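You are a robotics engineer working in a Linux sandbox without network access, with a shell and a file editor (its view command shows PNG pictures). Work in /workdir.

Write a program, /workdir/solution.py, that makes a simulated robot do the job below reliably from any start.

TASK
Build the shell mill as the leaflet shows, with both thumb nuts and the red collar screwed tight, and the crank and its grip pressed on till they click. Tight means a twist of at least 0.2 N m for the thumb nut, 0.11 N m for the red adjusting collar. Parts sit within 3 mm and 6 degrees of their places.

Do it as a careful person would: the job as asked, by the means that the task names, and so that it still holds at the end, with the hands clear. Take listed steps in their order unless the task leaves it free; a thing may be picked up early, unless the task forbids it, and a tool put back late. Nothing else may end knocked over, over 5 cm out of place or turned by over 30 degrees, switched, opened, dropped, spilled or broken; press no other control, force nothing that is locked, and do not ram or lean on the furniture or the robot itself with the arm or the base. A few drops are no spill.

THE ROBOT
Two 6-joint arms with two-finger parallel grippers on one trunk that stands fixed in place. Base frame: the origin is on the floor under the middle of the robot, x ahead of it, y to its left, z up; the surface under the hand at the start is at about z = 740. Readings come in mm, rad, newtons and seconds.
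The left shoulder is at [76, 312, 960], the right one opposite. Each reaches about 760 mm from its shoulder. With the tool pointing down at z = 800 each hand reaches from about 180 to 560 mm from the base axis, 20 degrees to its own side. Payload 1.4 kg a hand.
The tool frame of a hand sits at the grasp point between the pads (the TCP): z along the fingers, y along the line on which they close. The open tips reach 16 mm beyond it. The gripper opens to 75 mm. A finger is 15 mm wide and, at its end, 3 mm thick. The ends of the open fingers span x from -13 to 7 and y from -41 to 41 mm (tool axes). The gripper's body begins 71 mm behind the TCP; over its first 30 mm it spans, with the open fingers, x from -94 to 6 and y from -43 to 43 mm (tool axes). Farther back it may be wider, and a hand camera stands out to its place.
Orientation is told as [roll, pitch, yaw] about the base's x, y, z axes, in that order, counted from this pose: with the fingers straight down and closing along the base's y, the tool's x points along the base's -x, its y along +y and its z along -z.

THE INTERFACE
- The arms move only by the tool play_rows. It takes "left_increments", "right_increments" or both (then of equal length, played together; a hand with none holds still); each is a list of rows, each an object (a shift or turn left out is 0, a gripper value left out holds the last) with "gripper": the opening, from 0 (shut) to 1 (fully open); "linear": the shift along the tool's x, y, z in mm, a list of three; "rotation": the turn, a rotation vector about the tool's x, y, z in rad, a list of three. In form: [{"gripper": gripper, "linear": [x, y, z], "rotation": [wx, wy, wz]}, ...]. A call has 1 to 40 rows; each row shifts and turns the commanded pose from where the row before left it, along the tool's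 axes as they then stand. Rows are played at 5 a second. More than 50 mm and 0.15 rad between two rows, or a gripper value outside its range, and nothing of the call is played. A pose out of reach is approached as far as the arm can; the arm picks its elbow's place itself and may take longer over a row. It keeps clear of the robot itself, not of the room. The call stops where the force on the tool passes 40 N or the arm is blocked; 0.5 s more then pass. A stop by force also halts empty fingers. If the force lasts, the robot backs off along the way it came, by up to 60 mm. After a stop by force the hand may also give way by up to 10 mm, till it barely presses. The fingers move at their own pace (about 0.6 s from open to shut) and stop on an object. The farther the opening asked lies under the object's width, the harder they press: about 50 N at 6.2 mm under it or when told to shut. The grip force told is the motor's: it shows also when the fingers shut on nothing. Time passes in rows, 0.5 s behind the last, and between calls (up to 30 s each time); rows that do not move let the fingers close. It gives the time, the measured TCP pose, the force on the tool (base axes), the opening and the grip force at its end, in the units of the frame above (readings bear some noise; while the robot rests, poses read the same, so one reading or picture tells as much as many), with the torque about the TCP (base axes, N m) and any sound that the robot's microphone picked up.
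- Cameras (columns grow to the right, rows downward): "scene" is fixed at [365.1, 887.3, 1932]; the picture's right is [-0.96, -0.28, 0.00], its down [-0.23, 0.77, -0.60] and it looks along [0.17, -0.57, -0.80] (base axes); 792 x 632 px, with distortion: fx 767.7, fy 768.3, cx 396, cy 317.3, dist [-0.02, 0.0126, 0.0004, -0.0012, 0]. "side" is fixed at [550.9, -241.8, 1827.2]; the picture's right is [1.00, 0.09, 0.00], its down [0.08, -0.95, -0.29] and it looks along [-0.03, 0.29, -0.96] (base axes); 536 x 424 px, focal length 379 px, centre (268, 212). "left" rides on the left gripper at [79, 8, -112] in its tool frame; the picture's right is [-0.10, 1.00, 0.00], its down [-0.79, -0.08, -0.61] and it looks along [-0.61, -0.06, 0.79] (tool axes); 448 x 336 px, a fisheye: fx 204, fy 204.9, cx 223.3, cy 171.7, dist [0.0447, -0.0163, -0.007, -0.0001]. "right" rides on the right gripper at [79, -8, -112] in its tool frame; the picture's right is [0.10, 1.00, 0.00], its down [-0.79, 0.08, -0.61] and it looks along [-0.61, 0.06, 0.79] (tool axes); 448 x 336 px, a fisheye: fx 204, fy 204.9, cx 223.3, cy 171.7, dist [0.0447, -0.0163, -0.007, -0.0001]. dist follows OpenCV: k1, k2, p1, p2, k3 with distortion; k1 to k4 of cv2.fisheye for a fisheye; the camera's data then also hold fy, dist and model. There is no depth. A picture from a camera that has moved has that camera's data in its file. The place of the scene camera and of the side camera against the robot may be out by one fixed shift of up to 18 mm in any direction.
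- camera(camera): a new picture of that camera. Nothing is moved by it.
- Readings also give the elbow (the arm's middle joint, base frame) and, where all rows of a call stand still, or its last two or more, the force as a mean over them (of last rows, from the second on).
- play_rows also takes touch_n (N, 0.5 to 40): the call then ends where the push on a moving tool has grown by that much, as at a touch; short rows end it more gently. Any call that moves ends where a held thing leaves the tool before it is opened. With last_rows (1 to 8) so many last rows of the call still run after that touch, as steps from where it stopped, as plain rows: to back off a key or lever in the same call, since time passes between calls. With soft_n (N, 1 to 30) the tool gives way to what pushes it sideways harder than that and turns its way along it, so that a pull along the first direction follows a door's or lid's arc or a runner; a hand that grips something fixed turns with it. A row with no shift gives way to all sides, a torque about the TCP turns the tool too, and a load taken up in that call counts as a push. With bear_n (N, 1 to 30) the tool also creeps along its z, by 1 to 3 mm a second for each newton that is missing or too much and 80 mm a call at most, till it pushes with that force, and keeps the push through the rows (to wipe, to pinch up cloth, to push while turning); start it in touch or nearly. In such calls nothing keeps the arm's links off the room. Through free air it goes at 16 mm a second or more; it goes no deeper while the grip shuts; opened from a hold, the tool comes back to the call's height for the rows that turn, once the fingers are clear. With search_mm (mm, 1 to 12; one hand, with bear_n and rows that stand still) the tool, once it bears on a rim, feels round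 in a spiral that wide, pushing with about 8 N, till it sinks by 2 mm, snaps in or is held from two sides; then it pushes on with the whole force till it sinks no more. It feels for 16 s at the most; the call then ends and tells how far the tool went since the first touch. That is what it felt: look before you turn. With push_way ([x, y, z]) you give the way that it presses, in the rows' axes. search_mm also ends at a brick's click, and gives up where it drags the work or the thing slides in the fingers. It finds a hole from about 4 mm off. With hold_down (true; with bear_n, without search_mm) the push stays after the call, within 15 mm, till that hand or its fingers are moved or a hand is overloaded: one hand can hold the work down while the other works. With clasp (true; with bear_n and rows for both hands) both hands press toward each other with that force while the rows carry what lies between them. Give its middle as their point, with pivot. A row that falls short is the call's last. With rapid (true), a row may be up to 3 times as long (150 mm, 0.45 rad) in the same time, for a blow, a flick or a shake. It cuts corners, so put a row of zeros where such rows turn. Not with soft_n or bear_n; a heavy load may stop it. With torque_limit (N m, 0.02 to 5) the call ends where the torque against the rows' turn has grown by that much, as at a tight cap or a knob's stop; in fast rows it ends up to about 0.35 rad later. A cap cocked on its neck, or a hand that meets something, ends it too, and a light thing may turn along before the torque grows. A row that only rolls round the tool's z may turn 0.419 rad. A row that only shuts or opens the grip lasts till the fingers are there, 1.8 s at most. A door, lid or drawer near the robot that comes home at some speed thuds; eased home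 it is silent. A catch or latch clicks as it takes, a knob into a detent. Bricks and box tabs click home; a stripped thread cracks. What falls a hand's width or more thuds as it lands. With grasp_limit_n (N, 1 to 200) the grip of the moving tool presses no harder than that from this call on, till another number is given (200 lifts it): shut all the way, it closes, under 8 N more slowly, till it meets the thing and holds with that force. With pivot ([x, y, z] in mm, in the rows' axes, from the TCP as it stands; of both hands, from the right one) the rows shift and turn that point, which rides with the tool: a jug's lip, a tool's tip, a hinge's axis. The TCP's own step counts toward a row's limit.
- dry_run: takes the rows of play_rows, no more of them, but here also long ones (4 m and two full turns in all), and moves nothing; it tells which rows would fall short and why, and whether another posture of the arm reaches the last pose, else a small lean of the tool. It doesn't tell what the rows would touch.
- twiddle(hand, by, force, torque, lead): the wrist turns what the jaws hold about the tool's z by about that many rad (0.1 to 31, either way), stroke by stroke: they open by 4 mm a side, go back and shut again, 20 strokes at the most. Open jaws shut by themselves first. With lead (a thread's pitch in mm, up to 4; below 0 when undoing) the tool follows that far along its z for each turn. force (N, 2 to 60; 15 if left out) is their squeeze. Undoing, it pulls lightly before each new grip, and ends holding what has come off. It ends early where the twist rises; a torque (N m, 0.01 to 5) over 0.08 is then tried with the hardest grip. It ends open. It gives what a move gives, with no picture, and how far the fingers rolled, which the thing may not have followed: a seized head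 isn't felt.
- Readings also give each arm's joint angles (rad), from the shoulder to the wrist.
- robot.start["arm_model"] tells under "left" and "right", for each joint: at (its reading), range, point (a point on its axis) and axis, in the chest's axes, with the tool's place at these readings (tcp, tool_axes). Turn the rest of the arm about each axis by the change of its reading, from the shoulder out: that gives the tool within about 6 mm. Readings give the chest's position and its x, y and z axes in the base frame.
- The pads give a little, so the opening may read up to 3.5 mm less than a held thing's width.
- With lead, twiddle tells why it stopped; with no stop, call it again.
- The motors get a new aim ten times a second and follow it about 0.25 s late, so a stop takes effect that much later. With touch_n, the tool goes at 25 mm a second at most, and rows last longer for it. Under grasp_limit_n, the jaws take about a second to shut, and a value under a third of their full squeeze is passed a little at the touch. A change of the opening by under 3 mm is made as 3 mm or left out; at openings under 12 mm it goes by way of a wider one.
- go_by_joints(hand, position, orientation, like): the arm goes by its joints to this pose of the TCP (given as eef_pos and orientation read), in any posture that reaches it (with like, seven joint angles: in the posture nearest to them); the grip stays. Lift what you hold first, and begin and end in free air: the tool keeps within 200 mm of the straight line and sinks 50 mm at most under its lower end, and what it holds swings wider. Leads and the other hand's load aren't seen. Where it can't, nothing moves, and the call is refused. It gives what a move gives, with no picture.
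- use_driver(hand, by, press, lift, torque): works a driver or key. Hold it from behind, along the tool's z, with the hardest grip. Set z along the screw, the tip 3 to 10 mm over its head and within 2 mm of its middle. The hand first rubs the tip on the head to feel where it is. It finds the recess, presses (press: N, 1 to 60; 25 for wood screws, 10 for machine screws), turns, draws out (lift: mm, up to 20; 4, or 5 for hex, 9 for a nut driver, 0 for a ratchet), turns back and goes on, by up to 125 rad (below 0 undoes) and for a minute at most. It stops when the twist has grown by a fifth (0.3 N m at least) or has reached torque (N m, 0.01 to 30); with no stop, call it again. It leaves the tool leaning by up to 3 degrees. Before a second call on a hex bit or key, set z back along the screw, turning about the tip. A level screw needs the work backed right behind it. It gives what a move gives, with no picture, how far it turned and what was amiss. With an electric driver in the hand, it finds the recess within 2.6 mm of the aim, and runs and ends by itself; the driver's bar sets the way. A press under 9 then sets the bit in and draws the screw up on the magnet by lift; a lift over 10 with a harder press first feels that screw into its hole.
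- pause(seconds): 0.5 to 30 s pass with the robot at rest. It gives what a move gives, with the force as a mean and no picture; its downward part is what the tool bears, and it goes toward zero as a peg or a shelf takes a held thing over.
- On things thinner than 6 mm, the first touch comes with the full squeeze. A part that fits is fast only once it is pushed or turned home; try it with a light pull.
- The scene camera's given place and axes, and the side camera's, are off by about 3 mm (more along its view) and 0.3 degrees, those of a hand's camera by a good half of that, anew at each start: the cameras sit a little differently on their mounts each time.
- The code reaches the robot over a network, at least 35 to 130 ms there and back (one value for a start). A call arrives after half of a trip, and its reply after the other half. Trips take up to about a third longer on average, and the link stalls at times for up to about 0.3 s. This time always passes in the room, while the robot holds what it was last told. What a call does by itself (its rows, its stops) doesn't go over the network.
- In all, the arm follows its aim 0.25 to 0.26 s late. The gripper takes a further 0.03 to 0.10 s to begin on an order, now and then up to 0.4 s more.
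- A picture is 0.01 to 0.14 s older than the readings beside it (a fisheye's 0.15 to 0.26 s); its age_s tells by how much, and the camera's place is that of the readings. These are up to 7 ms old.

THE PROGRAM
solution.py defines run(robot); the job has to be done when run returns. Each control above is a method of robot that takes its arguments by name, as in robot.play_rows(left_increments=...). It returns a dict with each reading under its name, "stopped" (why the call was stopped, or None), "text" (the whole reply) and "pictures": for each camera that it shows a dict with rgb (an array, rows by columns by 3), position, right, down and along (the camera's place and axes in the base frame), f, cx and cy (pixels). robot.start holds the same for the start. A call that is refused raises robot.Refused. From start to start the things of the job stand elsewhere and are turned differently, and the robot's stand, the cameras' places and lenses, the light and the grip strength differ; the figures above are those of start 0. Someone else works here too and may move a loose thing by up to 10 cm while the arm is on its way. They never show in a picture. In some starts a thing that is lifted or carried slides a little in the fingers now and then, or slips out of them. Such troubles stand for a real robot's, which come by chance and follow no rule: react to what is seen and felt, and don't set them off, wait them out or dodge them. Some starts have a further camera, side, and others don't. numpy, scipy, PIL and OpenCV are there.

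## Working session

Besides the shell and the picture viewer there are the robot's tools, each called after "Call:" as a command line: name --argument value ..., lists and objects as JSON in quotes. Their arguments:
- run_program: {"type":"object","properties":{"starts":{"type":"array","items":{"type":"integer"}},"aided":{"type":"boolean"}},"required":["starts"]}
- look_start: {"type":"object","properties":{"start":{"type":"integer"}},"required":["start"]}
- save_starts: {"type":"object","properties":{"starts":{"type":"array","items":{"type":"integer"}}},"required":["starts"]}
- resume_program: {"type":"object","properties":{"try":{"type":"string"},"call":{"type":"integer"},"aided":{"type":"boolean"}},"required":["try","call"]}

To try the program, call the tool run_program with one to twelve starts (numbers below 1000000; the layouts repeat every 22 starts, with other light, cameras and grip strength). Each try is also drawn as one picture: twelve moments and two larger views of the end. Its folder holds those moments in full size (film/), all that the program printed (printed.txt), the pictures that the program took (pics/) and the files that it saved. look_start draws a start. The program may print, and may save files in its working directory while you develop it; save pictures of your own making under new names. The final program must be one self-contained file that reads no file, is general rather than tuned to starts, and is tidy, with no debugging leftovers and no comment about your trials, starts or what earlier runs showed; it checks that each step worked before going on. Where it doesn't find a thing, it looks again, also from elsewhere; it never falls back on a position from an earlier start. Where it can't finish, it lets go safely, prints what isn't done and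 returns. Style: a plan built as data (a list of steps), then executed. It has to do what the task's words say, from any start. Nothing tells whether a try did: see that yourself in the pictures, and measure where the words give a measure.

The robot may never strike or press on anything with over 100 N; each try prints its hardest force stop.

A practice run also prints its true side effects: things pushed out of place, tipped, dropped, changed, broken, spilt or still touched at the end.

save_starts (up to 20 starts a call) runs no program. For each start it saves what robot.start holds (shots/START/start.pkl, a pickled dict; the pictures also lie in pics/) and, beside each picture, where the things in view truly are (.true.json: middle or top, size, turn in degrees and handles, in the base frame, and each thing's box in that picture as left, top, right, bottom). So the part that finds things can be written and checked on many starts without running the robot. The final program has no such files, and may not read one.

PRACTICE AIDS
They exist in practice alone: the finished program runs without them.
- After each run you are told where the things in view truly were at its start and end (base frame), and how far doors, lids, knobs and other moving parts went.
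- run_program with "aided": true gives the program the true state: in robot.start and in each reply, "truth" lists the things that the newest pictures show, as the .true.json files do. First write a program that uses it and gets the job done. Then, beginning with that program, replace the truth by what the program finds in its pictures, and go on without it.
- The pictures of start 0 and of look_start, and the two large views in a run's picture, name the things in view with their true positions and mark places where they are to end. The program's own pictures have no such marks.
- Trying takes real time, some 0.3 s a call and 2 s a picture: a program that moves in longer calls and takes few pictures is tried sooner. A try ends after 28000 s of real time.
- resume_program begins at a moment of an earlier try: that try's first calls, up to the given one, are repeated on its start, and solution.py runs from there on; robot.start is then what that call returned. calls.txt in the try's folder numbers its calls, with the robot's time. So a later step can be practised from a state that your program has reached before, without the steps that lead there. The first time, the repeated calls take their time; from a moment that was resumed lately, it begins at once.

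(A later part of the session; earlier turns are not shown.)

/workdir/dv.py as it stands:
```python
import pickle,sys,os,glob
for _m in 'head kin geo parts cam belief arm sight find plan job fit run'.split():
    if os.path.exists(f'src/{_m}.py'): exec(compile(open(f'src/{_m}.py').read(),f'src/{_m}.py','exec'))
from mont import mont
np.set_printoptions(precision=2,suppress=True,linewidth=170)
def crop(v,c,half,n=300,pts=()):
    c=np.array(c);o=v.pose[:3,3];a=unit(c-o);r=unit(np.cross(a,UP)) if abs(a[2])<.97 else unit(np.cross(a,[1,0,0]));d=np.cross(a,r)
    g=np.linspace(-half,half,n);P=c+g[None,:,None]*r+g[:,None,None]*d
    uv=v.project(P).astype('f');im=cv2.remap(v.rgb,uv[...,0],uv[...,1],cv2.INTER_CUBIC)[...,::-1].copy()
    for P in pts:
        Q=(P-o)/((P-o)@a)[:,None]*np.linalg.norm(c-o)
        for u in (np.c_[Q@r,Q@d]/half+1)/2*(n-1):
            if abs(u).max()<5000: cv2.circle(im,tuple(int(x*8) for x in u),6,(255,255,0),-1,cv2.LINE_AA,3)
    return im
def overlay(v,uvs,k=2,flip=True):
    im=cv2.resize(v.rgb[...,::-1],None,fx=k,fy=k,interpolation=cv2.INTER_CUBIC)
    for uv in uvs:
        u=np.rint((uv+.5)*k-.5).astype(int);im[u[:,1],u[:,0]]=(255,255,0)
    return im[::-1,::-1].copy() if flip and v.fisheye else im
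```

```bash
cd /workdir && cat src/job.py; cat src/dev.py 2>/dev/null || cat dev.py; cat src/exp3.py 2>/dev/null || cat exp3.py
```

```text
# ---------------------------------------------------------------- looking and handling

SURVEY = ((-165, 75), (-165, 230), (-165, 400), (20, 400), (20, 230), (105, 20))
SURE_FIND = 0.45


def lean_of(place):
    return math.acos(np.clip(place[2, 2], -1, 1)) / DEGREE


class Bench(World):
    """Moves the arms about the bench, finds the parts, picks them up and puts them down."""

    def travel(self, arm, goals):
        """Goes by a clear way to the first of the goals (joint angles) that has one."""
        for goal in goals:
            path = Space(self, arm).path(goal, 25.0 if arm.held else 40.0) if np.isfinite(goal).all() else None
            if path is not None:
                arm.arrive(path)
                return
        raise Setback(f"the {arm.name} arm finds no clear way")

    def park(self, arm):
        if abs(arm.joints - arm.home).max() > 0.15:
            self.travel(arm, [arm.home])

    def view(self, arm, points, cost, subject=None):
        """Looks at points from the best place that the arm's camera can get to."""
        self.park(self.other(arm))
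        self.travel(arm, Space(self, arm).viewpoints(np.array(points), cost, subject)[:6])
        return self.look(arm.name, skip=[subject])

    def nearer_arm(self, point):
        return min(self.arms.values(), key=lambda arm: norm(point - SHOULDER[arm.name]))

    def get_bearings(self):
        """Finds the mill, and learns from a few looks at it how each arm differs from its readings."""
        fixed = [name for name in self.cameras if name not in self.arms]
        for name in (*fixed, *self.arms):
            fit, place = self.find_mill(self.snap(name))
            if fit > 0.5:
                break
        else:
            raise Setback("the mill's base isn't to be seen")
        self.mill.put(place)
        self.plank.put(place)
        for name, spot in HOLDERS.items():
            self.parts[name].put(place @ pose(position=spot), tilt=1.0, level=0.5, height=0.1)
        for arm in self.arms.values():
            arm.arrive(Space(self, arm).line(arm.joints, arm.home, 40.0))
        for name in fixed:
            self.look(name)
        for arm in self.arms.values():
            back = unit((SHOULDER[arm.name] - self.mill.middle) * [1, 1, 0])
            for swing, reach, rise in ((0.0, 250, 250), (-0.4, 170, 190), (0.35, 230, 120)):
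                wish = yawed(swing * SIDE[arm.name]) @ back * reach + UP * rise
                view = self.view(arm, [self.mill.middle], lambda offsets: norm(offsets - wish) / 50, self.plank)
                self.lock([view], arm.fingers)
            arm.set_gap(0.0)

    def overview(self, arm, point, swing=0.0):
        """A view of a point on the bench, taken from high enough to pass over anything that lies there."""
        wish = yawed(swing) @ unit((SHOULDER[arm.name] - point) * [1, 1, 0]) * 110 + UP * 250
        x, y, _ = apply(inverse(self.mill.pose), point)
        if x > PLATE[1, 0] and abs(y) < PLATE[1, 1]:
            wish = yawed(swing / 2) @ [-30, SIDE[arm.name] * 200, 230]
        return self.view(arm, [point], lambda offsets: norm(offsets - wish) / 50 + 10 * (offsets[:, 2] < 205))

    def survey(self):
        return [self.overview(arm, apply(self.mill.pose, [x, SIDE[arm.name] * y, 0]))
                for arm in reversed(self.arms.values()) for x, y in SURVEY]

    def close_ups(self, body, count):
        """Near views of a part from directions that differ well."""
        arm, views = self.nearer_arm(body.middle), []
        points = apply(body.pose, body.shape.skin[::1 + len(body.shape.skin) // 20])
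        if arm.gap > 5:
            arm.set_gap(0.0)

        def cost(offsets):
            alike = sum(np.exp(4 * (unit(offsets) @ unit(view.pose[:3, 3] - body.middle) - 1)) for view in views)
            return abs(norm(offsets) - 100 - 1.5 * body.shape.radius) / 50 + 3 * alike - unit(offsets)[:, 2]

        for _ in range(count):
            views.append(self.view(arm, points, cost, body))
        return views

    def find_parts(self, bodies, views):
        """Finds parts in views, and looks closer at those that are unclear or don't stand upright."""
        studied = {}
        for _ in range(4):
            for body in bodies:
                body.put(None)
            Finder(self, views).find(bodies)
            print("found", *(f"{b.name}:{b.score:.2f}" + (f"(t{lean_of(b.pose):.0f})" if b.known and lean_of(b.pose) > 2 else "") for b in bodies))  #DEV
            bodies = [body for body in bodies if not body.known or body.score < SURE_FIND or lean_of(body.pose) > 8]
            fresh = [body for body in bodies if body.known and norm(body.middle - studied.get(body, np.inf)) > 25]
            if not fresh:
                break
            for body in sorted(fresh, key=lambda body: -body.middle[1]):
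                studied[body] = body.middle
                views = views + self.close_ups(body, 3)

    def take_stock(self):
        views = self.survey()
        self.leaflet = Finder(self, views).leaflet()
        self.find_parts([body for body in self.parts.values() if not body.known], views)

    def seek(self, body):
        """Finds a part that isn't where it was believed to be: first near there, then all over the bench."""
        body.put(None)
        views = []
        if body.last_seen is not None:
            point = np.append(body.last_seen[:2], self.mill.pose[2, 3])
            views = [self.overview(self.nearer_arm(point), point, swing) for swing in (-0.8, 0.8)]
            self.find_parts([body], views)
        if not body.known or body.score < SURE_FIND:
            body.put(None)
            self.find_parts([body], views + self.survey())
        if not body.known:
            raise Setback(f"the {body.name} isn't to be seen")

    def confirm(self, body):
        """Makes sure by a near view where a loose part lies."""
        for least in (0.3, 0.18):
            if not body.known:
                self.seek(body)
            views = self.close_ups(body, 1)
            body.doubt(level=1.0, yaw=2.0)
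            body.score = self.lock(views, [body])[body]
            print("  confirm", body.name, round(body.score, 2))  #DEV
            if body.score > least:
                return
            body.put(None)
        raise Setback(f"the {body.name} isn't where it seemed to be")

    def free_spots(self, body, keep_clear=()):
        """The roomiest spots of the board for a part, and a tree of all that is in the way on it."""
        radius, spots = body.shape.radius, []
        others = np.vstack([apply(thing.pose, thing.shape.skin) for thing in self.things if thing is not body] + list(keep_clear))
        grid = apply(self.mill.pose, lattice(BOARD[0] + radius + 4, BOARD[1] - radius - 4, 10).reshape(-1, 3))
        tree = KDTree(others[:, :2])
        merit = np.minimum(tree.query(grid[:, :2])[0] - radius, 70) - 0.02 * norm(grid - body.middle)
        while len(spots) < 12 and merit.max() > -30:
            spots.append(grid[merit.argmax()])
            merit[norm(grid - spots[-1]) < 70] = -np.inf
        return spots, tree

    def halts(self, body, rests, keep_clear=()):
        """Stops on free spots of the board."""
        (spots, tree), shape, stops = self.free_spots(body, keep_clear), body.shape, []
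        for spot, rest in itertools.product(spots, rests):
            repeats = body.kind.repeats if abs(rest[2, 2]) > 0.99 else 1
            for yaw in np.radians(np.arange(0, 360 / repeats, 30) if repeats else [0]):
                place = pose(yawed(yaw) @ rest, spot) @ pose(position=-shape.middle)
                skin = apply(place, shape.skin)
                if tree.query(skin[::3, :2])[0].min() > 10:
                    stops.append(Stop(shifted(place, UP * (spot[2] - skin[:, 2].min())), UP * 30, cost=lean_of(place) / 180))
        return stops

    def reach_for(self, arm, body, grasp, width):
        """Brings the open jaws round a part from above."""
        self.park(self.other(arm))
        arm.set_gap(width + SPARE_GAP)
        tips = apply(body.pose @ grasp, FINGER_RIM)[:, 2].min()
        over = min(apply(body.pose, body.shape.skin)[:, 2].max() - tips, 90) + 12
        self.travel(arm, [arm.joints_at(shifted(body.pose @ grasp, UP * over))])
        for height, pace in ((8, 8.0), (0, 3.0)):
            support = self.lock([self.look(arm.name, skip=[body])], [body])[body]
            print(f"  hover {support:.2f}")  #DEV
            if support < 0.35 * min(body.score, 0.6):
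                raise Setback(f"the {body.name} has been moved")
            arm.glide(shifted(body.pose @ grasp, UP * height), pace)
        for _ in range(2):
            miss = (inverse(body.pose @ grasp) @ arm.tool)[:3, 3]
            print("  grasp miss", arm.tool[:3, :3] @ miss)  #DEV
            if norm(miss[::2]) < 1.5:
                break
            arm.glide(body.pose @ grasp, pace=3.0)

    def grip(self, arm, body, grasp, bite):
        """Shuts the jaws, which centre the part and turn it square to themselves."""
        arm.set_gap(0.0, grasp_limit_n=FULL_SQUEEZE)
        print("  gap", arm.gap, bite.width, arm.reply[arm.name + "_finger_force"])  #DEV
        if not -min(4.5, 0.7 * bite.width) < arm.gap - bite.width < 2:
            raise Setback(f"the jaws didn't close on the {body.name} as planned")
        body.hand_to(arm)
        arm.hold(body)
        flat = len(bite.headings) < 3
        self.belief.loosen(body.slot, np.array([0.05, 0.012, 0.05 * flat + 0.01, 0.4, 3.0, 0.4]))
        point, across = apply(body.local, bite.point), (body.local @ grasp)[:3, 1]
        link = np.hstack([spin(np.eye(3), apply(body.local, body.pivot), point), slide(np.eye(3))])
        axes = np.eye(3)[::2] if flat else unit(np.cross(body.local[:3, 2], [0, 1, 0]))[None]
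        self.belief.measure(self.belief.widen(body.slot, np.vstack([link[4], axes @ link[:3]])),
                            [-point[1], *axes @ np.cross(across, [0, 1, 0])], [0.3] + [0.01] * len(axes))

    def track(self, arm, views):
        """Finds how the held part sits in the jaws, also if it has slid."""
        body = arm.held
        for shift, angle in ((0.5, 0.015), (5.0, 0.17)):
            before = body.local
            self.belief.loosen(body.slot, np.array([angle / 5, angle, angle / 5, shift, shift / 10, shift]))
            support = self.lock(views, [body])[body]
            slid = norm(apply(body.local, body.pivot) - apply(before, body.pivot))
            swing = norm(turn_vector(inverse(before) @ body.local))
            print(f"  track {support:.2f} slid {slid:.1f} {swing / DEGREE:.1f}" + " WIDE" * (shift > 1))  #DEV
            if support > SUPPORTED and slid < 1.5 and swing < 0.03:
                break

    def steer(self, arm, place, **options):
        arm.glide(place @ inverse(arm.held.local), **options)

    def carry(self, arm, place):
        self.travel(arm, [arm.joints_at(place @ inverse(arm.held.local))])

    def let_go(self, arm, way):
        """Opens the jaws and draws the hand away."""
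        arm.held.hand_to(None)
        arm.hold(None)
        arm.glide(shifted(arm.tool, way), gap=arm.gap + SPARE_GAP)

    def put_down(self, arm, place):
        body = arm.held
        self.carry(arm, shifted(place, UP * 25))
        self.track(arm, [self.look(arm.name)])
        self.steer(arm, shifted(place, UP * 6))
        self.steer(arm, shifted(place, -UP), pace=2.0, free=False)
        self.let_go(arm, UP * 35)
        body.put(place, level=2.5, yaw=5.0, tilt=0.3 + lean_of(place) / 30, height=0.3)
        self.look(arm.name)

    def set_aside(self, arm):
        """Puts the held part down on a free spot, as nearly upright as the hold allows."""
        body, space = arm.held, Space(self, arm, [arm.held])
        spots, tree = self.free_spots(body)
        headings, pitches = (grid.ravel() * DEGREE for grid in np.meshgrid(range(-90, 91, 15), range(-30, 90, 2)))
        places = pose(attitude(headings, pitches) @ body.local[:3, :3]) @ pose(position=-body.pivot)
        skin = body.shape.skin[ConvexHull(body.shape.skin).vertices]
        places = shifted(places, -UP * apply(places, skin)[..., 2].min(1, keepdims=True))
        places = shifted(places, np.array(spots)[:, None]).reshape(-1, 4, 4)
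        joints = [arm.joints_at(shifted(places, UP * height) @ inverse(body.local)) for height in (0, 35)]
        costs = strain(arm, joints[0]) + strain(arm, joints[1]) + 10 * np.arccos(np.clip(places[:, 2, 2], -1, 1))
        for index in np.argsort(costs)[:np.isfinite(costs).sum()][:400]:
            lift = max(0.0, 2 - space.floor_room(arm.frames(joints[0][[index]])[2], arm.gap)[0])
            if (lift < 8 and tree.query(apply(places[index], skin)[:, :2])[0].min() > 10
                    and space.room(joints[0][[index]], arm.gap + SPARE_GAP, floor_worth=np.nan)[0] > 5):
                return self.put_down(arm, shifted(places[index], UP * lift))
        raise Setback(f"there is no place to put the {body.name} down")

    def fetch(self, body, goals, keep_clear=()):
        """Takes a part in a hold that suits one of the goals, putting it down on the way if need be."""
        for _ in range(6):
            self.confirm(body)
            rests = [rest for rest in body.kind.rests if rest[2, 2] > body.pose[2, 2] - 0.25]
            move = Router(self, body).first_move(Stop(body.pose, UP * 35), goals, lambda: self.halts(body, rests, keep_clear))
            self.reach_for(move.arm, body, move.grasp, move.bite.width)
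            self.grip(move.arm, body, move.grasp, move.bite)
            move.arm.glide(shifted(move.arm.tool, UP * 32))
            self.track(move.arm, [self.look(move.arm.name)])
            if move.last:
                return move
            self.put_down(move.arm, move.place)
        raise Setback(f"the {body.name} can't be turned the right way")

    def clear_way(self, body, places):
        """Moves the other loose parts out of the room that a part takes up in these poses."""
        swept = apply(places, body.shape.skin).reshape(-1, 3)
        for part in self.parts.values():
            if part is not body and part.known and KDTree(swept).query(apply(part.pose, part.shape.skin))[0].min() < 12:
                move = self.fetch(part, self.halts(part, part.kind.rests[:1], [swept]), [swept])
                self.put_down(move.arm, move.place)
        return swept

    def free_hands(self):
        """After a setback: puts down what is still held, forgets what was lost, and parks the arms."""
        for arm in sorted(self.arms.values(), key=lambda arm: bool(arm.held)):
            if arm.held:
                arm.set_gap(0.0)
                if arm.gap > 2:
                    self.track(arm, [self.look(arm.name)])
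                    self.set_aside(arm)
                else:
                    arm.held.put(None)
                    arm.hold(None)
            elif arm.gap > 2:
                arm.set_gap(arm.gap + SPARE_GAP / 2)
            self.park(arm)
import pickle,builtins,traceback
np.set_printoptions(precision=2,suppress=True,linewidth=200,legacy='1.25')
LOG=open('log.txt','w');NC=[0];PICS=[];NP=[0]
def print(*a,**k): builtins.print(f"[{NC[0]}]",*a,**k,file=LOG,flush=True)
def crop(v,c,half,n=300,pts=()):
    c=np.array(c);o=v.pose[:3,3];a=unit(c-o);r=unit(np.cross(a,UP)) if abs(a[2])<.97 else unit(np.cross(a,[1,0,0]));d=np.cross(a,r)
    g=np.linspace(-half,half,n);P=c+g[None,:,None]*r+g[:,None,None]*d
    uv=v.project(P).astype('f');im=cv2.remap(v.rgb,uv[...,0],uv[...,1],cv2.INTER_CUBIC)[...,::-1].copy()
    for P in pts:
        Q=(P-o)/((P-o)@a)[:,None]*np.linalg.norm(c-o)
        for u in (np.c_[Q@r,Q@d]/half+1)/2*(n-1):
            if abs(u).max()<5000: cv2.circle(im,tuple(int(x*8) for x in u),4,(255,255,0),-1,cv2.LINE_AA,3)
    return im
class Rb:
    def __init__(s,r): s.r=r;s.start=r.start;s.Refused=r.Refused
    def __getattr__(s,n):
        def f(**k):
            o=getattr(s.r,n)(**k);NC[0]+=1
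            if o.get('stopped'): print('STOPPED',o['stopped'])
            for l in o['text'].split('\n'):
                if any(w in l.lower() for w in('sound','heard','click','thud','crack')): print('SOUND',l,[k for k in o if not k.startswith(('left','right'))])
            return o
        return f
FOCUS=[None];TRACE=[];REC=[]
_snap=World.snap
def flush(w):
    while PICS:
        v,n,mot=PICS.pop(0)
        if v.name in SIDE and np.allclose(mot,w.arms[v.name].motors): v.pose=w.cameras[v.name].camera
        REC.append(dict(call=n,name=v.name,pose=v.pose,things={b.name:b.pose for b in w.things},focus=FOCUS[0],tools={h:(a.tool,a.gap) for h,a in w.arms.items()}))
def snap(w,name):
    v=_snap(w,name);PICS.append((v,NC[0],w.arms[name].motors.copy() if name in SIDE else 0));return v
World.snap=snap
WW=[None];_play=Arm.play
def play(a,*x,**k): flush(WW[0]);return _play(a,*x,**k)
Arm.play=play
def hp(t): return f"h{math.atan2(-t[0,1],t[1,1])/DEGREE:.0f} p{math.atan2(-t[2,0],-t[2,2])/DEGREE:.0f}"
_fm=Router.first_move
def fm(s,*a,**k):
    t=time.process_time();m=_fm(s,*a,**k);print('  move',m.arm.name,m.bite.point,'from',apply(inverse(s.world.mill.pose),s.body.middle).round(),hp(s.body.pose@m.grasp),'to',(inverse(s.world.mill.pose)@m.place)[:3,3].round(),hp(m.place@m.grasp),'short',m.short,'cpu %.1f'%(time.process_time()-t));return m
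Router.first_move=fm
def checkpoint(w,tag):
    flush(w);nm=lambda b:b and b.name
    S=dict(call=NC[0],cov=w.belief.cov,world={k:v for k,v in vars(w).items() if k not in('robot','belief','arms','cameras','mill','plank','parts')},
      bodies=[{k:(nm(v) if k=='holder' else v) for k,v in vars(b).items() if k not in('belief','kind','shape')} for b in w.belief.members if isinstance(b,Body)],
      arms={h:{k:(nm(v) if k=='held' else (v.values,v.belief.cov) if k=='lag' else v) for k,v in vars(a).items() if k not in('robot','belief','lens','fingers','error','reply','bite')} for h,a in w.arms.items()},cams=list(w.cameras),pics=PIC0[0])
    pickle.dump(S,open(f'ck_{tag.replace(" ","_")}.pkl','wb'));print('CHECKPOINT',tag,'t',max(a.reply['t'] for a in w.arms.values()),'cpu %.0f'%time.process_time())
PIC0=[None]
def begin(robot,cls,names,ck=None):
    rb=Rb(robot)
    if ck:
        S=pickle.load(open(ck,'rb'));rb.start={**robot.start,'pictures':S['pics']};NC[0]=S['call']
        if 'left_eef_pos' not in rb.start: rb.start={**rb.pause(seconds=.5),'pictures':S['pics']}
    PIC0[0]={k:{**p,'rgb':np.zeros(p['rgb'].shape[:2]+(0,),'u1')} for k,p in rb.start['pictures'].items()}
    w=WW[0]=cls(rb,names)
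    if ck:
        w.belief.cov=S['cov'];vars(w).update(S['world'])
        for b,d in zip([b for b in w.belief.members if isinstance(b,Body)],S['bodies']): vars(b).update(d);b.holder=d['holder'] and w.arms[d['holder']]
        for h,a in w.arms.items():
            d=dict(S['arms'][h]);a.values[:]=d.pop('values');a.lag.values,a.lag.belief.cov=d.pop('lag');vars(a).update(d);a.held=d['held'] and w.parts[d['held']];a.refresh()
    return w
def finish():
    flush(WW[0]);pickle.dump(REC,open('rec.pkl','wb'));pickle.dump(TRACE,open('trace.pkl','wb'))
NAMES=[k for k in KINDS if k!='nut']+['left nut','right nut']
RATE=[.2];TWISTS=[()]
def run(robot):
    w=begin(robot,Fitter,NAMES,CK)
    for i,r,tw in((13,.2,(.3,.3,.4,.4,.5,.5)),(15,.3,(.3,.4,.5,.6,.8,1,1.2,1.5)),(17,.25,(.2,.2,.3,.3,.4,.5,.6,.8,1)),(18,0,0),(19,0,0),(20,0,0),(0,0,0)):
        s=PLAN[i];RATE[0]=r;TWISTS[0]=tw;FOCUS[0]=s.part;checkpoint(w,str(i))
        try: getattr(w,s.skill)(s)
        except Exception:
            print(traceback.format_exc()[-500:]);checkpoint(w,f'fail{i}')
            try:
                for a in w.arms.values():
                    if a.held: b=a.held;w.let_go(a,-25*a.tool[:3,2]);b.fitted=True
                w.free_hands()
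            except Exception: print(traceback.format_exc());break
    checkpoint(w,'end');finish()
```

```bash
cd /workdir && cat src/belief.py src/parts.py; cat t5.py
```

```text
# ---------------------------------------------------------------- what is believed, and how surely

class Belief:
    """One Kalman filter over the errors of the arms, the cameras and the parts."""

    def __init__(self):
        self.cov, self.members = np.zeros((0, 0)), []

    def enrol(self, member, doubt):
        self.members.append(member)
        self.cov = block_diag(self.cov, np.diag(np.square(doubt)))
        return slice(len(self.cov) - len(doubt), len(self.cov))

    def widen(self, slot, columns):
        """Columns over one member's errors, as columns over all errors."""
        out = np.zeros((len(columns), len(self.cov)))
        out[:, slot] = columns
        return out

    def nudge(self, change):
        for member in self.members:
            if change[member.slot].any():
                member.nudge(change[member.slot])

    def loosen(self, slot, doubt, keep=1.0):
        """Keeps a share of some errors and adds new ones: spreads, or a matrix with one column for each cause."""
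        doubt = np.diag(doubt) if np.ndim(doubt) == 1 else doubt
        self.cov[slot] *= keep
        self.cov[:, slot] *= keep
        self.cov[slot, slot] += doubt @ doubt.T

    def recast(self, slot, link):
        """Replaces some errors by a linear mix of all errors."""
        self.cov[slot] = link @ self.cov
        self.cov[:, slot] = self.cov @ link.T

    def fuse(self, link, weight, pull):
        """Takes in a measurement of link @ errors, given in information form."""
        shared = self.cov @ link.T
        gain = shared @ np.linalg.inv(np.eye(len(link)) + weight @ link @ shared)
        self.cov -= gain @ weight @ shared.T
        self.cov = (self.cov + self.cov.T) / 2
        self.nudge(gain @ pull)

    def measure(self, link, misses, doubt):
        weight = np.diag(1 / np.square(doubt))
        self.fuse(link, weight, weight @ misses)


def spin(axes, origin, point):
    """Columns of (turn, shift of the point) for turns round axes through an origin."""
    return np.hstack([axes, np.cross(axes, point - origin)]).T


def slide(axes):
    return np.hstack([np.zeros_like(axes), axes]).T


def spreads(tilt=0.0, yaw=0.0, level=0.0, height=0.0):
    """Doubts in degrees and millimetres, as spreads of a turn and a shift."""
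    return np.array([tilt * DEGREE, tilt * DEGREE, yaw * DEGREE, level, level, height])


class Body:
    """A rigid thing; its pose is kept in the frame of the hand that holds it, or else in the base frame."""

    def __init__(self, belief, name, kind, place=None):
        self.belief, self.name, self.kind = belief, name, kind
        self.shape = kind.shape if kind else None
        self.pivot = self.shape.middle if kind else np.zeros(3)
        self.local, self.holder, self.fitted, self.score, self.last_seen = place, None, False, 1.0, None
        self.slot = belief.enrol(self, np.zeros(6))

    @property
    def known(self):
        return self.local is not None

    @property
    def still(self):
        return not self.holder and not self.fitted

    @property
    def pose(self):
        return self.holder.tool @ self.local if self.holder else self.local

    @property
    def middle(self):
        return apply(self.pose, self.pivot)

    def nudge(self, change):
        if self.known:
            self.local = shifted(turned(self.local, change[:3], apply(self.local, self.pivot)), change[3:])

    def motion(self, point):
        """How the body's turn and the place of a point on it follow from the errors."""
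        axes = self.holder.tool[:3, :3].T if self.holder else np.eye(3)
        own = self.belief.widen(self.slot, np.hstack([spin(axes, self.middle, point), slide(axes)]))
        return own + self.holder.motion(point) if self.holder else own

    def doubt(self, keep=1.0, **doubts):
        """Adds doubt about the pose of a body at rest, which tilts about its origin."""
        causes = np.hstack([spin(np.eye(3), self.pose[:3, 3], self.middle), slide(np.eye(3))]) if self.known else np.eye(6)
        self.belief.loosen(self.slot, causes * spreads(**doubts), keep)

    def put(self, place, **doubts):
        """Forgets what was believed and starts from this pose in the base frame (None: not known)."""
        self.last_seen = self.middle if self.known else self.last_seen
        self.local, self.holder = place, None
        self.doubt(keep=0.0, **doubts)

    def hand_to(self, holder):
        """From now on the body rides with this arm, or with None stays where it is."""
        place, link = self.pose, self.motion(self.middle)
        if holder:
            back = holder.tool[:3, :3].T
            place, link = inverse(holder.tool) @ place, block_diag(back, back) @ (link - holder.motion(self.middle))
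        self.belief.recast(self.slot, link)
        self.local, self.holder = place, holder


# How an arm differs from its readings: each error's expected values and spreads (rad, mm, rad per N m).
ARM_ERRORS = {
    "offset": ([0] * 6, [0.015, 0.012, 0.008, 0.065, 0.02, 0.025]),
    "gain": ([0] * 6, [0.004] * 6),
    "sag": ([0, 6e-4, 3e-4, 6e-3, 7e-3, 0], [0, 6e-4, 6e-4, 6e-3, 6e-3, 6e-3]),
    "lash": ([0.0027, 0, 0, 0, 0, 0], [0.001, 0, 0, 5e-4, 0.001, 0.001]),
    "play": ([0] * 6, [0.0012, 0.001, 0.001, 0.002, 0.002, 0.002]),
    "stand": ([0, 0, 0], [22.0, 16.0, 8.0]),
    "lean": ([0, -0.013], [0.005, 0.006]),
    "tip": ([1.8, 0, -1.8], [1.5] * 3),
    "lens turn": ([0] * 3, [0.004] * 3),
    "lens shift": ([0] * 3, [1.8] * 3),
}
MID_JOINTS = np.array([0.4, 0.5, 1.7, 0.4, 1.57, 0.0])
LINK_MASSES = np.array([0.0, 1.3, 1.0, 0.45, 0.4, 0.7])


def gravity_torques(hand, joints, load):
    """What the links' weight and a load (kg) at the TCP put on each joint, in N m."""
    points, axes, tool = frames_for(hand, joints)
    hand_points = apply(tool, [[-CRANKED, 0, -150], [-CRANKED, 0, -80], [0, 0, 5]])
    centres = np.concatenate([(points[..., :4, :] + points[..., 1:5, :]) / 2, hand_points], -2)
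    borne = np.triu(np.tile(np.append(LINK_MASSES, load), (6, 1)))
    moments = borne @ centres - borne.sum(1)[:, None] * points
    return dot(np.cross(moments, -9.81e-3 * UP), axes)


class ArmModel:
    """Turns an arm's readings into the true pose of its hand and camera."""

    def __init__(self, belief, name, reading, mount):
        self.belief, self.name, self.mount = belief, name, mount
        self.values, doubt = (np.concatenate(column).astype(float) for column in zip(*ARM_ERRORS.values()))
        ends = np.cumsum([len(values) for values, _ in ARM_ERRORS.values()])
        self.error = dict(zip(ARM_ERRORS, np.split(self.values, ends)))
        self.slot = belief.enrol(self, doubt)
        play_end = self.slot.start + ends[list(ARM_ERRORS).index("play")]
        self.play_slot = slice(play_end - 6, play_end)
        self.motors, self.slack, self.held = joints_for(name, reading), np.zeros(6), None
        self.refresh()

    @property
    def load(self):
        return self.held.kind.mass if self.held else 0.0

    def factors(self, motors, slack):
        """What the first five errors are multiplied by, joint by joint."""
        return np.broadcast_arrays(1.0, motors - MID_JOINTS, gravity_torques(self.name, motors, self.load), slack, 1.0)

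    def bend(self, motors, slack):
        """How far the links stand from where the motors are read."""
        return sum(factor * values for factor, values in zip(self.factors(motors, slack), self.error.values()))

    def refresh(self):
        self.base = shifted(turned(pose(), [*self.error["lean"], 0], SHOULDER[self.name]), self.error["stand"])
        self.joints = self.motors + self.bend(self.motors, self.slack)
        self.points, self.axes, self.tool = self.frames(self.joints)
        self.camera = self.tool @ self.mount @ pose(turn(self.error["lens turn"]), self.error["lens shift"])

    def frames(self, joints):
        points, axes, tool = frames_for(self.name, joints)
        return apply(self.base, points), axes @ self.base[:3, :3].T, self.base @ tool @ pose(position=self.error["tip"])

    def joints_at(self, tool):
        return joints_for(self.name, inverse(self.base) @ tool @ pose(position=-self.error["tip"]))

    def nudge(self, change):
        self.values += change
        self.refresh()

    def motion(self, point, lens=False):
        """How the hand's turn and the place of a point on it (or on its camera) follow from the errors."""
        joints, eye = spin(self.axes, self.points, point), self.camera[:3, :3].T * lens
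        columns = [joints * factor for factor in self.factors(self.motors, self.slack)]
        columns += [slide(np.eye(3)), spin(np.eye(3)[:2], SHOULDER[self.name], point), slide(self.tool[:3, :3].T),
                    spin(eye, self.camera[:3, 3], point), slide(eye)]
        return self.belief.widen(self.slot, np.hstack(columns))

    def slack_along(self, path):
        """Which side of its backlash each link lies on, as the motors go through these angles."""
        slack = [self.slack]
        for step in np.diff(np.vstack([self.motors, path]), axis=0):
            slack.append(np.clip(slack[-1] - step / 0.003, -1, 1))
        return np.array(slack[1:])

    def moved(self, path):
        """Takes note that the motors went through these angles."""
        keep = math.exp(-norm(np.diff(np.vstack([self.motors, path]), axis=0)).sum() / 0.6)
        self.motors, self.slack = path[-1], self.slack_along(path)[-1]
        self.error["play"] *= keep
        self.belief.loosen(self.play_slot, np.array(ARM_ERRORS["play"][1]) * math.sqrt(1 - keep ** 2), keep)
        self.refresh()


# ---------------------------------------------------------------- the kit
# A part's frame has its origin in the middle of its underside and its long axis along y.
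# The mill's frame lies on the board's top, under the spindle's socket.

BOARD = np.array([[-235.0, -441.0], [85.0, 441.0]])
PLATE = np.array([[-89.0, -90.0], [65.0, 90.0]])
BOARD_THICKNESS, PLATE_THICKNESS = 9.0, 7.0
STUD_Y, STUD_TOP = 58.0, 188.0
LEAFLET_LEAN = 0.42
CUP = (-73.0, -74.0)
HOLDERS = {"spindle": (25.0, 145.0, 0.0), "brush": (-15.0, 370.0, 0.0)}


def tube(paint, inner, outer, bottom, top, at=(0.0, 0.0, 0.0)):
    return Lathe(paint, [(inner, bottom), (outer, bottom), (outer, top), (inner, top)], at)


def ears(paint, root, bottom, top):
    """Two arms with the lugs that go over the studs."""
    return [solid for s in (-1, 1) for solid in (block(paint, (-8, 8), (s * root, s * 52), (bottom, top)),
                                                 tube(paint, 4.5, 10.5, bottom, top, (0, s * STUD_Y, 0)))]


@dataclass
class Bite:
    """Where the jaws may take a part: a point between them, the width there, and the headings that fit."""
    point: tuple
    width: float
    headings: tuple = tuple(range(0, 360, 10))
    cost: float = 0.0
    depth: float = 5.5

    def tools(self, heading, pitch):
        """Tool poses in the part's frame, with the finger tips a depth beyond the point."""
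        anchor = np.stack([3.2 * abs(np.sin(2 * pitch)), 0 * pitch, 0 * pitch + 16 - self.depth], -1)
        return pose(attitude(heading, pitch), self.point) @ pose(position=-anchor)


@dataclass(eq=False)
class Kind:
    """A kind of part: its solids, how often it repeats in a turn (0 if round), its mass in kg and its bites."""
    solids: list
    repeats: int
    mass: float = 0.0
    bites: list = field(default_factory=list)
    step: float = 1.5

    @cached_property
    def shape(self):
        return Shape(self.solids, self.step)

    @cached_property
    def likenesses(self):
        """The turns that leave the part as it is."""
        count = self.repeats or 36
        return pose(yawed(2 * math.pi * np.arange(count) / count))

    @cached_property
    def rests(self):
        """The attitudes in which the part lies still on a level top, the upright one first."""
        planes, centre = ConvexHull(self.shape.skin).equations, self.shape.skin.mean(0)
        depths = planes[:, :3] @ centre + planes[:, 3]
        feet = centre - depths[:, None] * planes[:, :3]
        steady = (feet @ planes[:, :3].T + planes[:, 3]).max(1) < 1e-3
        downs = [-UP]
        for down in planes[steady, :3][np.argsort(-depths[steady])]:
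            if (self.likenesses[:, :3, :3] @ down @ np.transpose(downs)).max() < 0.8:
                downs.append(down)
        return [turn([0, math.acos(np.clip(-z, -1, 1)), 0]) @ yawed(-math.atan2(y + 0.0, x + 0.0) * (self.repeats > 0))
                for x, y, z in downs]


MILL = Kind([
    block("grey", *PLATE.T, (0, PLATE_THICKNESS)), block("brown", (-54, 54), (-74, 74), (56, 68)),
    *[block("brown", (-49.5, 50), (s * 44, s * 62), (7, 56)) for s in (-1, 1)],
    *[Lathe("steel", [(0, 68), (4, 68), (4, STUD_TOP - 4), (2, STUD_TOP), (0, STUD_TOP)], (0, s * STUD_Y, 0))
      for s in (-1, 1)],
    tube("grey", 6.5, 11, 7, 29, (*CUP, 0)), tube("dark", 0, 24, 68, 68.2), tube("grey", 8, 12, 68, 68.4),
    tube("brown", 4.5, 12, 0, 16, HOLDERS["spindle"]), tube("brown", 6.5, 14.5, 0, 20, HOLDERS["brush"])], 1)
PLANK = Kind([block("board", *BOARD.T, (-BOARD_THICKNESS, 0))], 1, step=12.0)

KINDS = {
    "drawer": Kind([
        block("wood", (-39, -31), (-50, 50), (0, 45)), block("wood", (-31, 59), (-42, 42), (0, 4)),
        *[block("wood", (-31, 59), (s * 37, s * 42), (0, 38)) for s in (-1, 1)],
        block("wood", (54, 59), (-42, 42), (0, 38)),
        Lathe("brass", [(0, 0), (4, 0), (4, 12), (11, 12), (11, 18), (8, 20), (0, 20)], (-39, 0, 24),
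              turn([0, -math.pi / 2, 0]))], 1, 0.09,
        [Bite((-54, 0, 24), 22, (0,), depth=10), *[Bite((5, s * 39.5, 27), 5, (0, 180), 1.0) for s in (-1, 1)],
         *[Bite((-35, s * 26, 35), 8, (90, 270), 2.0) for s in (-1, 1)], Bite((56.5, 0, 26), 5, (90, 270), 2.0)]),
    "foot": Kind([Lathe("brass", [(0, 0), (6.3, 0), (7.5, 1.5), (7.5, 10), (11, 10), (11, 20), (6, 20), (4.3, 18),
                                  (4.3, 3), (0, 3)])], 0, 0.04, [Bite((0, 0, 16.3), 22)]),
    "spindle": Kind([Lathe("steel", [(0, 0), (2.5, 0), (4, 2), (4, 17), (8, 17), (8, 20), (4, 20), (4, 143), (2, 146),
                                     (0, 146)])], 0, 0.06, [Bite((0, 0, 82), 8, depth=12), Bite((0, 0, 72), 8, cost=2.0, depth=3.5)]),
    "sweeper": Kind([tube("orange", 4.3, 9, 0, 12),
                     *[block("orange", (-1.4, 1.4), (s * 8, s * 22), (0, 8)) for s in (-1, 1)]], 2, 0.005,
                    [Bite((0, 0, 8.7), 18), Bite((0, 0, 8.5), 44, (0, 180), 1.0)]),
    "cone": Kind([Lathe("steel", [(4.3, 0), (18, 0), (18, 7), (11, 24), (4.3, 24)])], 0, 0.12,
                 [Bite((0, 0, 8.3), 36)]),
    "worm": Kind([Lathe("grey", [(4.3, 0), (9, 0), (9, 2), (11.3, 4), (11.3, 20), (9, 22), (9, 24), (4.3, 24)])],
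                 0, 0.03, [Bite((0, 0, 11), 23)]),
    "housing": Kind([tube("green", 25, 30, 0, 32), *ears("green", 27, 0, 12)], 2, 0.15, [Bite((0, 0, 21), 60)]),
    "ring": Kind([Lathe("steel", [(20, 0), (23.4, 0), (24.6, 6), (29, 6), (29, 26), (18, 26), (15, 20)])], 0, 0.2,
                 [Bite((0, 0, 17.5), 58)]),
    "hopper": Kind([Lathe("green", [(18, 0), (24, 0), (24.2, 3), (41, 31), (41, 40), (38, 40), (38, 32), (18, 3)]),
                    *ears("green", 39, 29, 40)], 2, 0.12,
                   [*[Bite((0, s * STUD_Y, 32), 21) for s in (-1, 1)],
                    *[Bite((0, s * 53.2, 39.5), 30.5, (0, 180), 1.5) for s in (-1, 1)]]),
    "guard": Kind([tube("yellow", 4.4, 8, 0, 14), tube("yellow", 25, 28, 0, 3),
                   *[block("yellow", (-1.2, 1.2), (7, 26), (0, 3), k * math.pi / 3) for k in range(6)]], 6, 0.01,
                  [Bite((0, 0, 11.5), 16)]),
    "bridge": Kind([Lathe("grey", [(8, 0), (12.5, 0), (12.5, 10), (12, 10), (12, 20), (8, 20)]),
                    *ears("grey", 9, 0, 10)], 2, 0.1, [Bite((0, 0, 18.5), 24)]),
    "top": Kind([Lathe("white", [(4.3, 0), (7.5, 0), (7.5, 14), (12, 14), (12, 23), (4.3, 23)])], 0, 0.01,
                [Bite((0, 0, 19.7), 24)]),
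    "nut": Kind([Lathe("brass", [(4.3, 0), (8.5, 0), (8.5, 4), (13.8, 4), (13.8, 14), (4.3, 14)])], 0, 0.04,
                [Bite((0, 0, 9.5), 27.6)]),
    "collar": Kind([Lathe("red", [(12.5, 0), (19, 0), (19, 22), (4.7, 22), (4.7, 19), (12.5, 19)])], 0, 0.02,
                   [Bite((0, 0, 12), 38)]),
    "crank": Kind([Lathe("grey", [(4.2, 0), (11, 0), (11, 16), (9.5, 18), (0, 18), (0, 12), (4.2, 12)]),
                   block("grey", (-7, 7), (-82, -9), (0.4, 5.5)),
                   Lathe("steel", [(0, 5.5), (4, 5.5), (4, 20), (2.5, 22), (0, 22)], (0, -73.5, 0))], 1, 0.07,
                  [Bite((0, 0, 13.8), 22)]),
    "grip": Kind([Lathe("wood", [(4.2, 0), (10, 0), (10.5, 15), (13.7, 22), (13.7, 28), (8, 34), (0, 34), (0, 17),
                                 (4.2, 17)])], 0, 0.01, [Bite((0, 0, 23), 27.4)]),
    "brush": Kind([tube("blue", 0, 6, 0, 58), Lathe("steel", [(0, 58), (6.4, 58), (6.4, 70), (9, 90), (0, 90)])],
                  0, 0.02, [Bite((0, 0, 40), 12, depth=10), Bite((0, 0, 35), 12, cost=2.0, depth=4)]),
}

# The hand, in the tool's frame; a finger's inner face lies in y = 0.
FINGER_SECTIONS = [[(x, y, z) for x in (back, 7) for y in (inner, outer)] for z, back, inner, outer in (
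    (16, -7, 0, 1.2), (-12, -26, 0.3, 6), (-42, -55, 2, 18.5), (-58, -94, 0, 24), (-71, -94, 0, 24))]
FINGER = Kind([Hull("dark", a + b) for a, b in zip(FINGER_SECTIONS, FINGER_SECTIONS[1:])], 1)
FINGER_RIM = np.vstack([*np.linspace(FINGER_SECTIONS[0], FINGER_SECTIONS[1], 5), *FINGER_SECTIONS[2:]])
PALM = Kind([block("dark", (-94, 7), (-50, 50), (-100, -55)), tube("dark", 0, 32, -200, -100, (-CRANKED, 0, 0))],
            1, step=8.0)

from dv import *
T=[]
for r in ('018','019','020','021','022'):
    t=pickle.load(open(glob.glob(f'runs/{r}*')[0]+'/trace.pkl','rb'));T+=[(r,)+x for x in t]
from plot import scat
I=[]
for i,h in enumerate(SIDE):
  for j in range(6):
    X=np.array([[t[3][j,18+j],t[4][j]-t[3][j,24]*(KINDS[t[2].split()[-1]].mass if t[2] else 0),t[6][j],abs(t[10][j]),KINDS[t[2].split()[-1]].mass if t[2] else 0] for t in T if t[1]==h and abs(t[6][j])>.012 and abs(t[5][j])<.7*abs(t[6][j])])
    I.append(scat(X[:,0],X[:,1]*1e3,(np.log10(X[:,3]+1e-4)+3)/1.7,f'{h}{j+1}',mark=X[:,4]>.05,H=480))
cv2.imwrite('v/b.png',np.vstack([np.hstack(I[:6]),np.hstack(I[6:])]))
```

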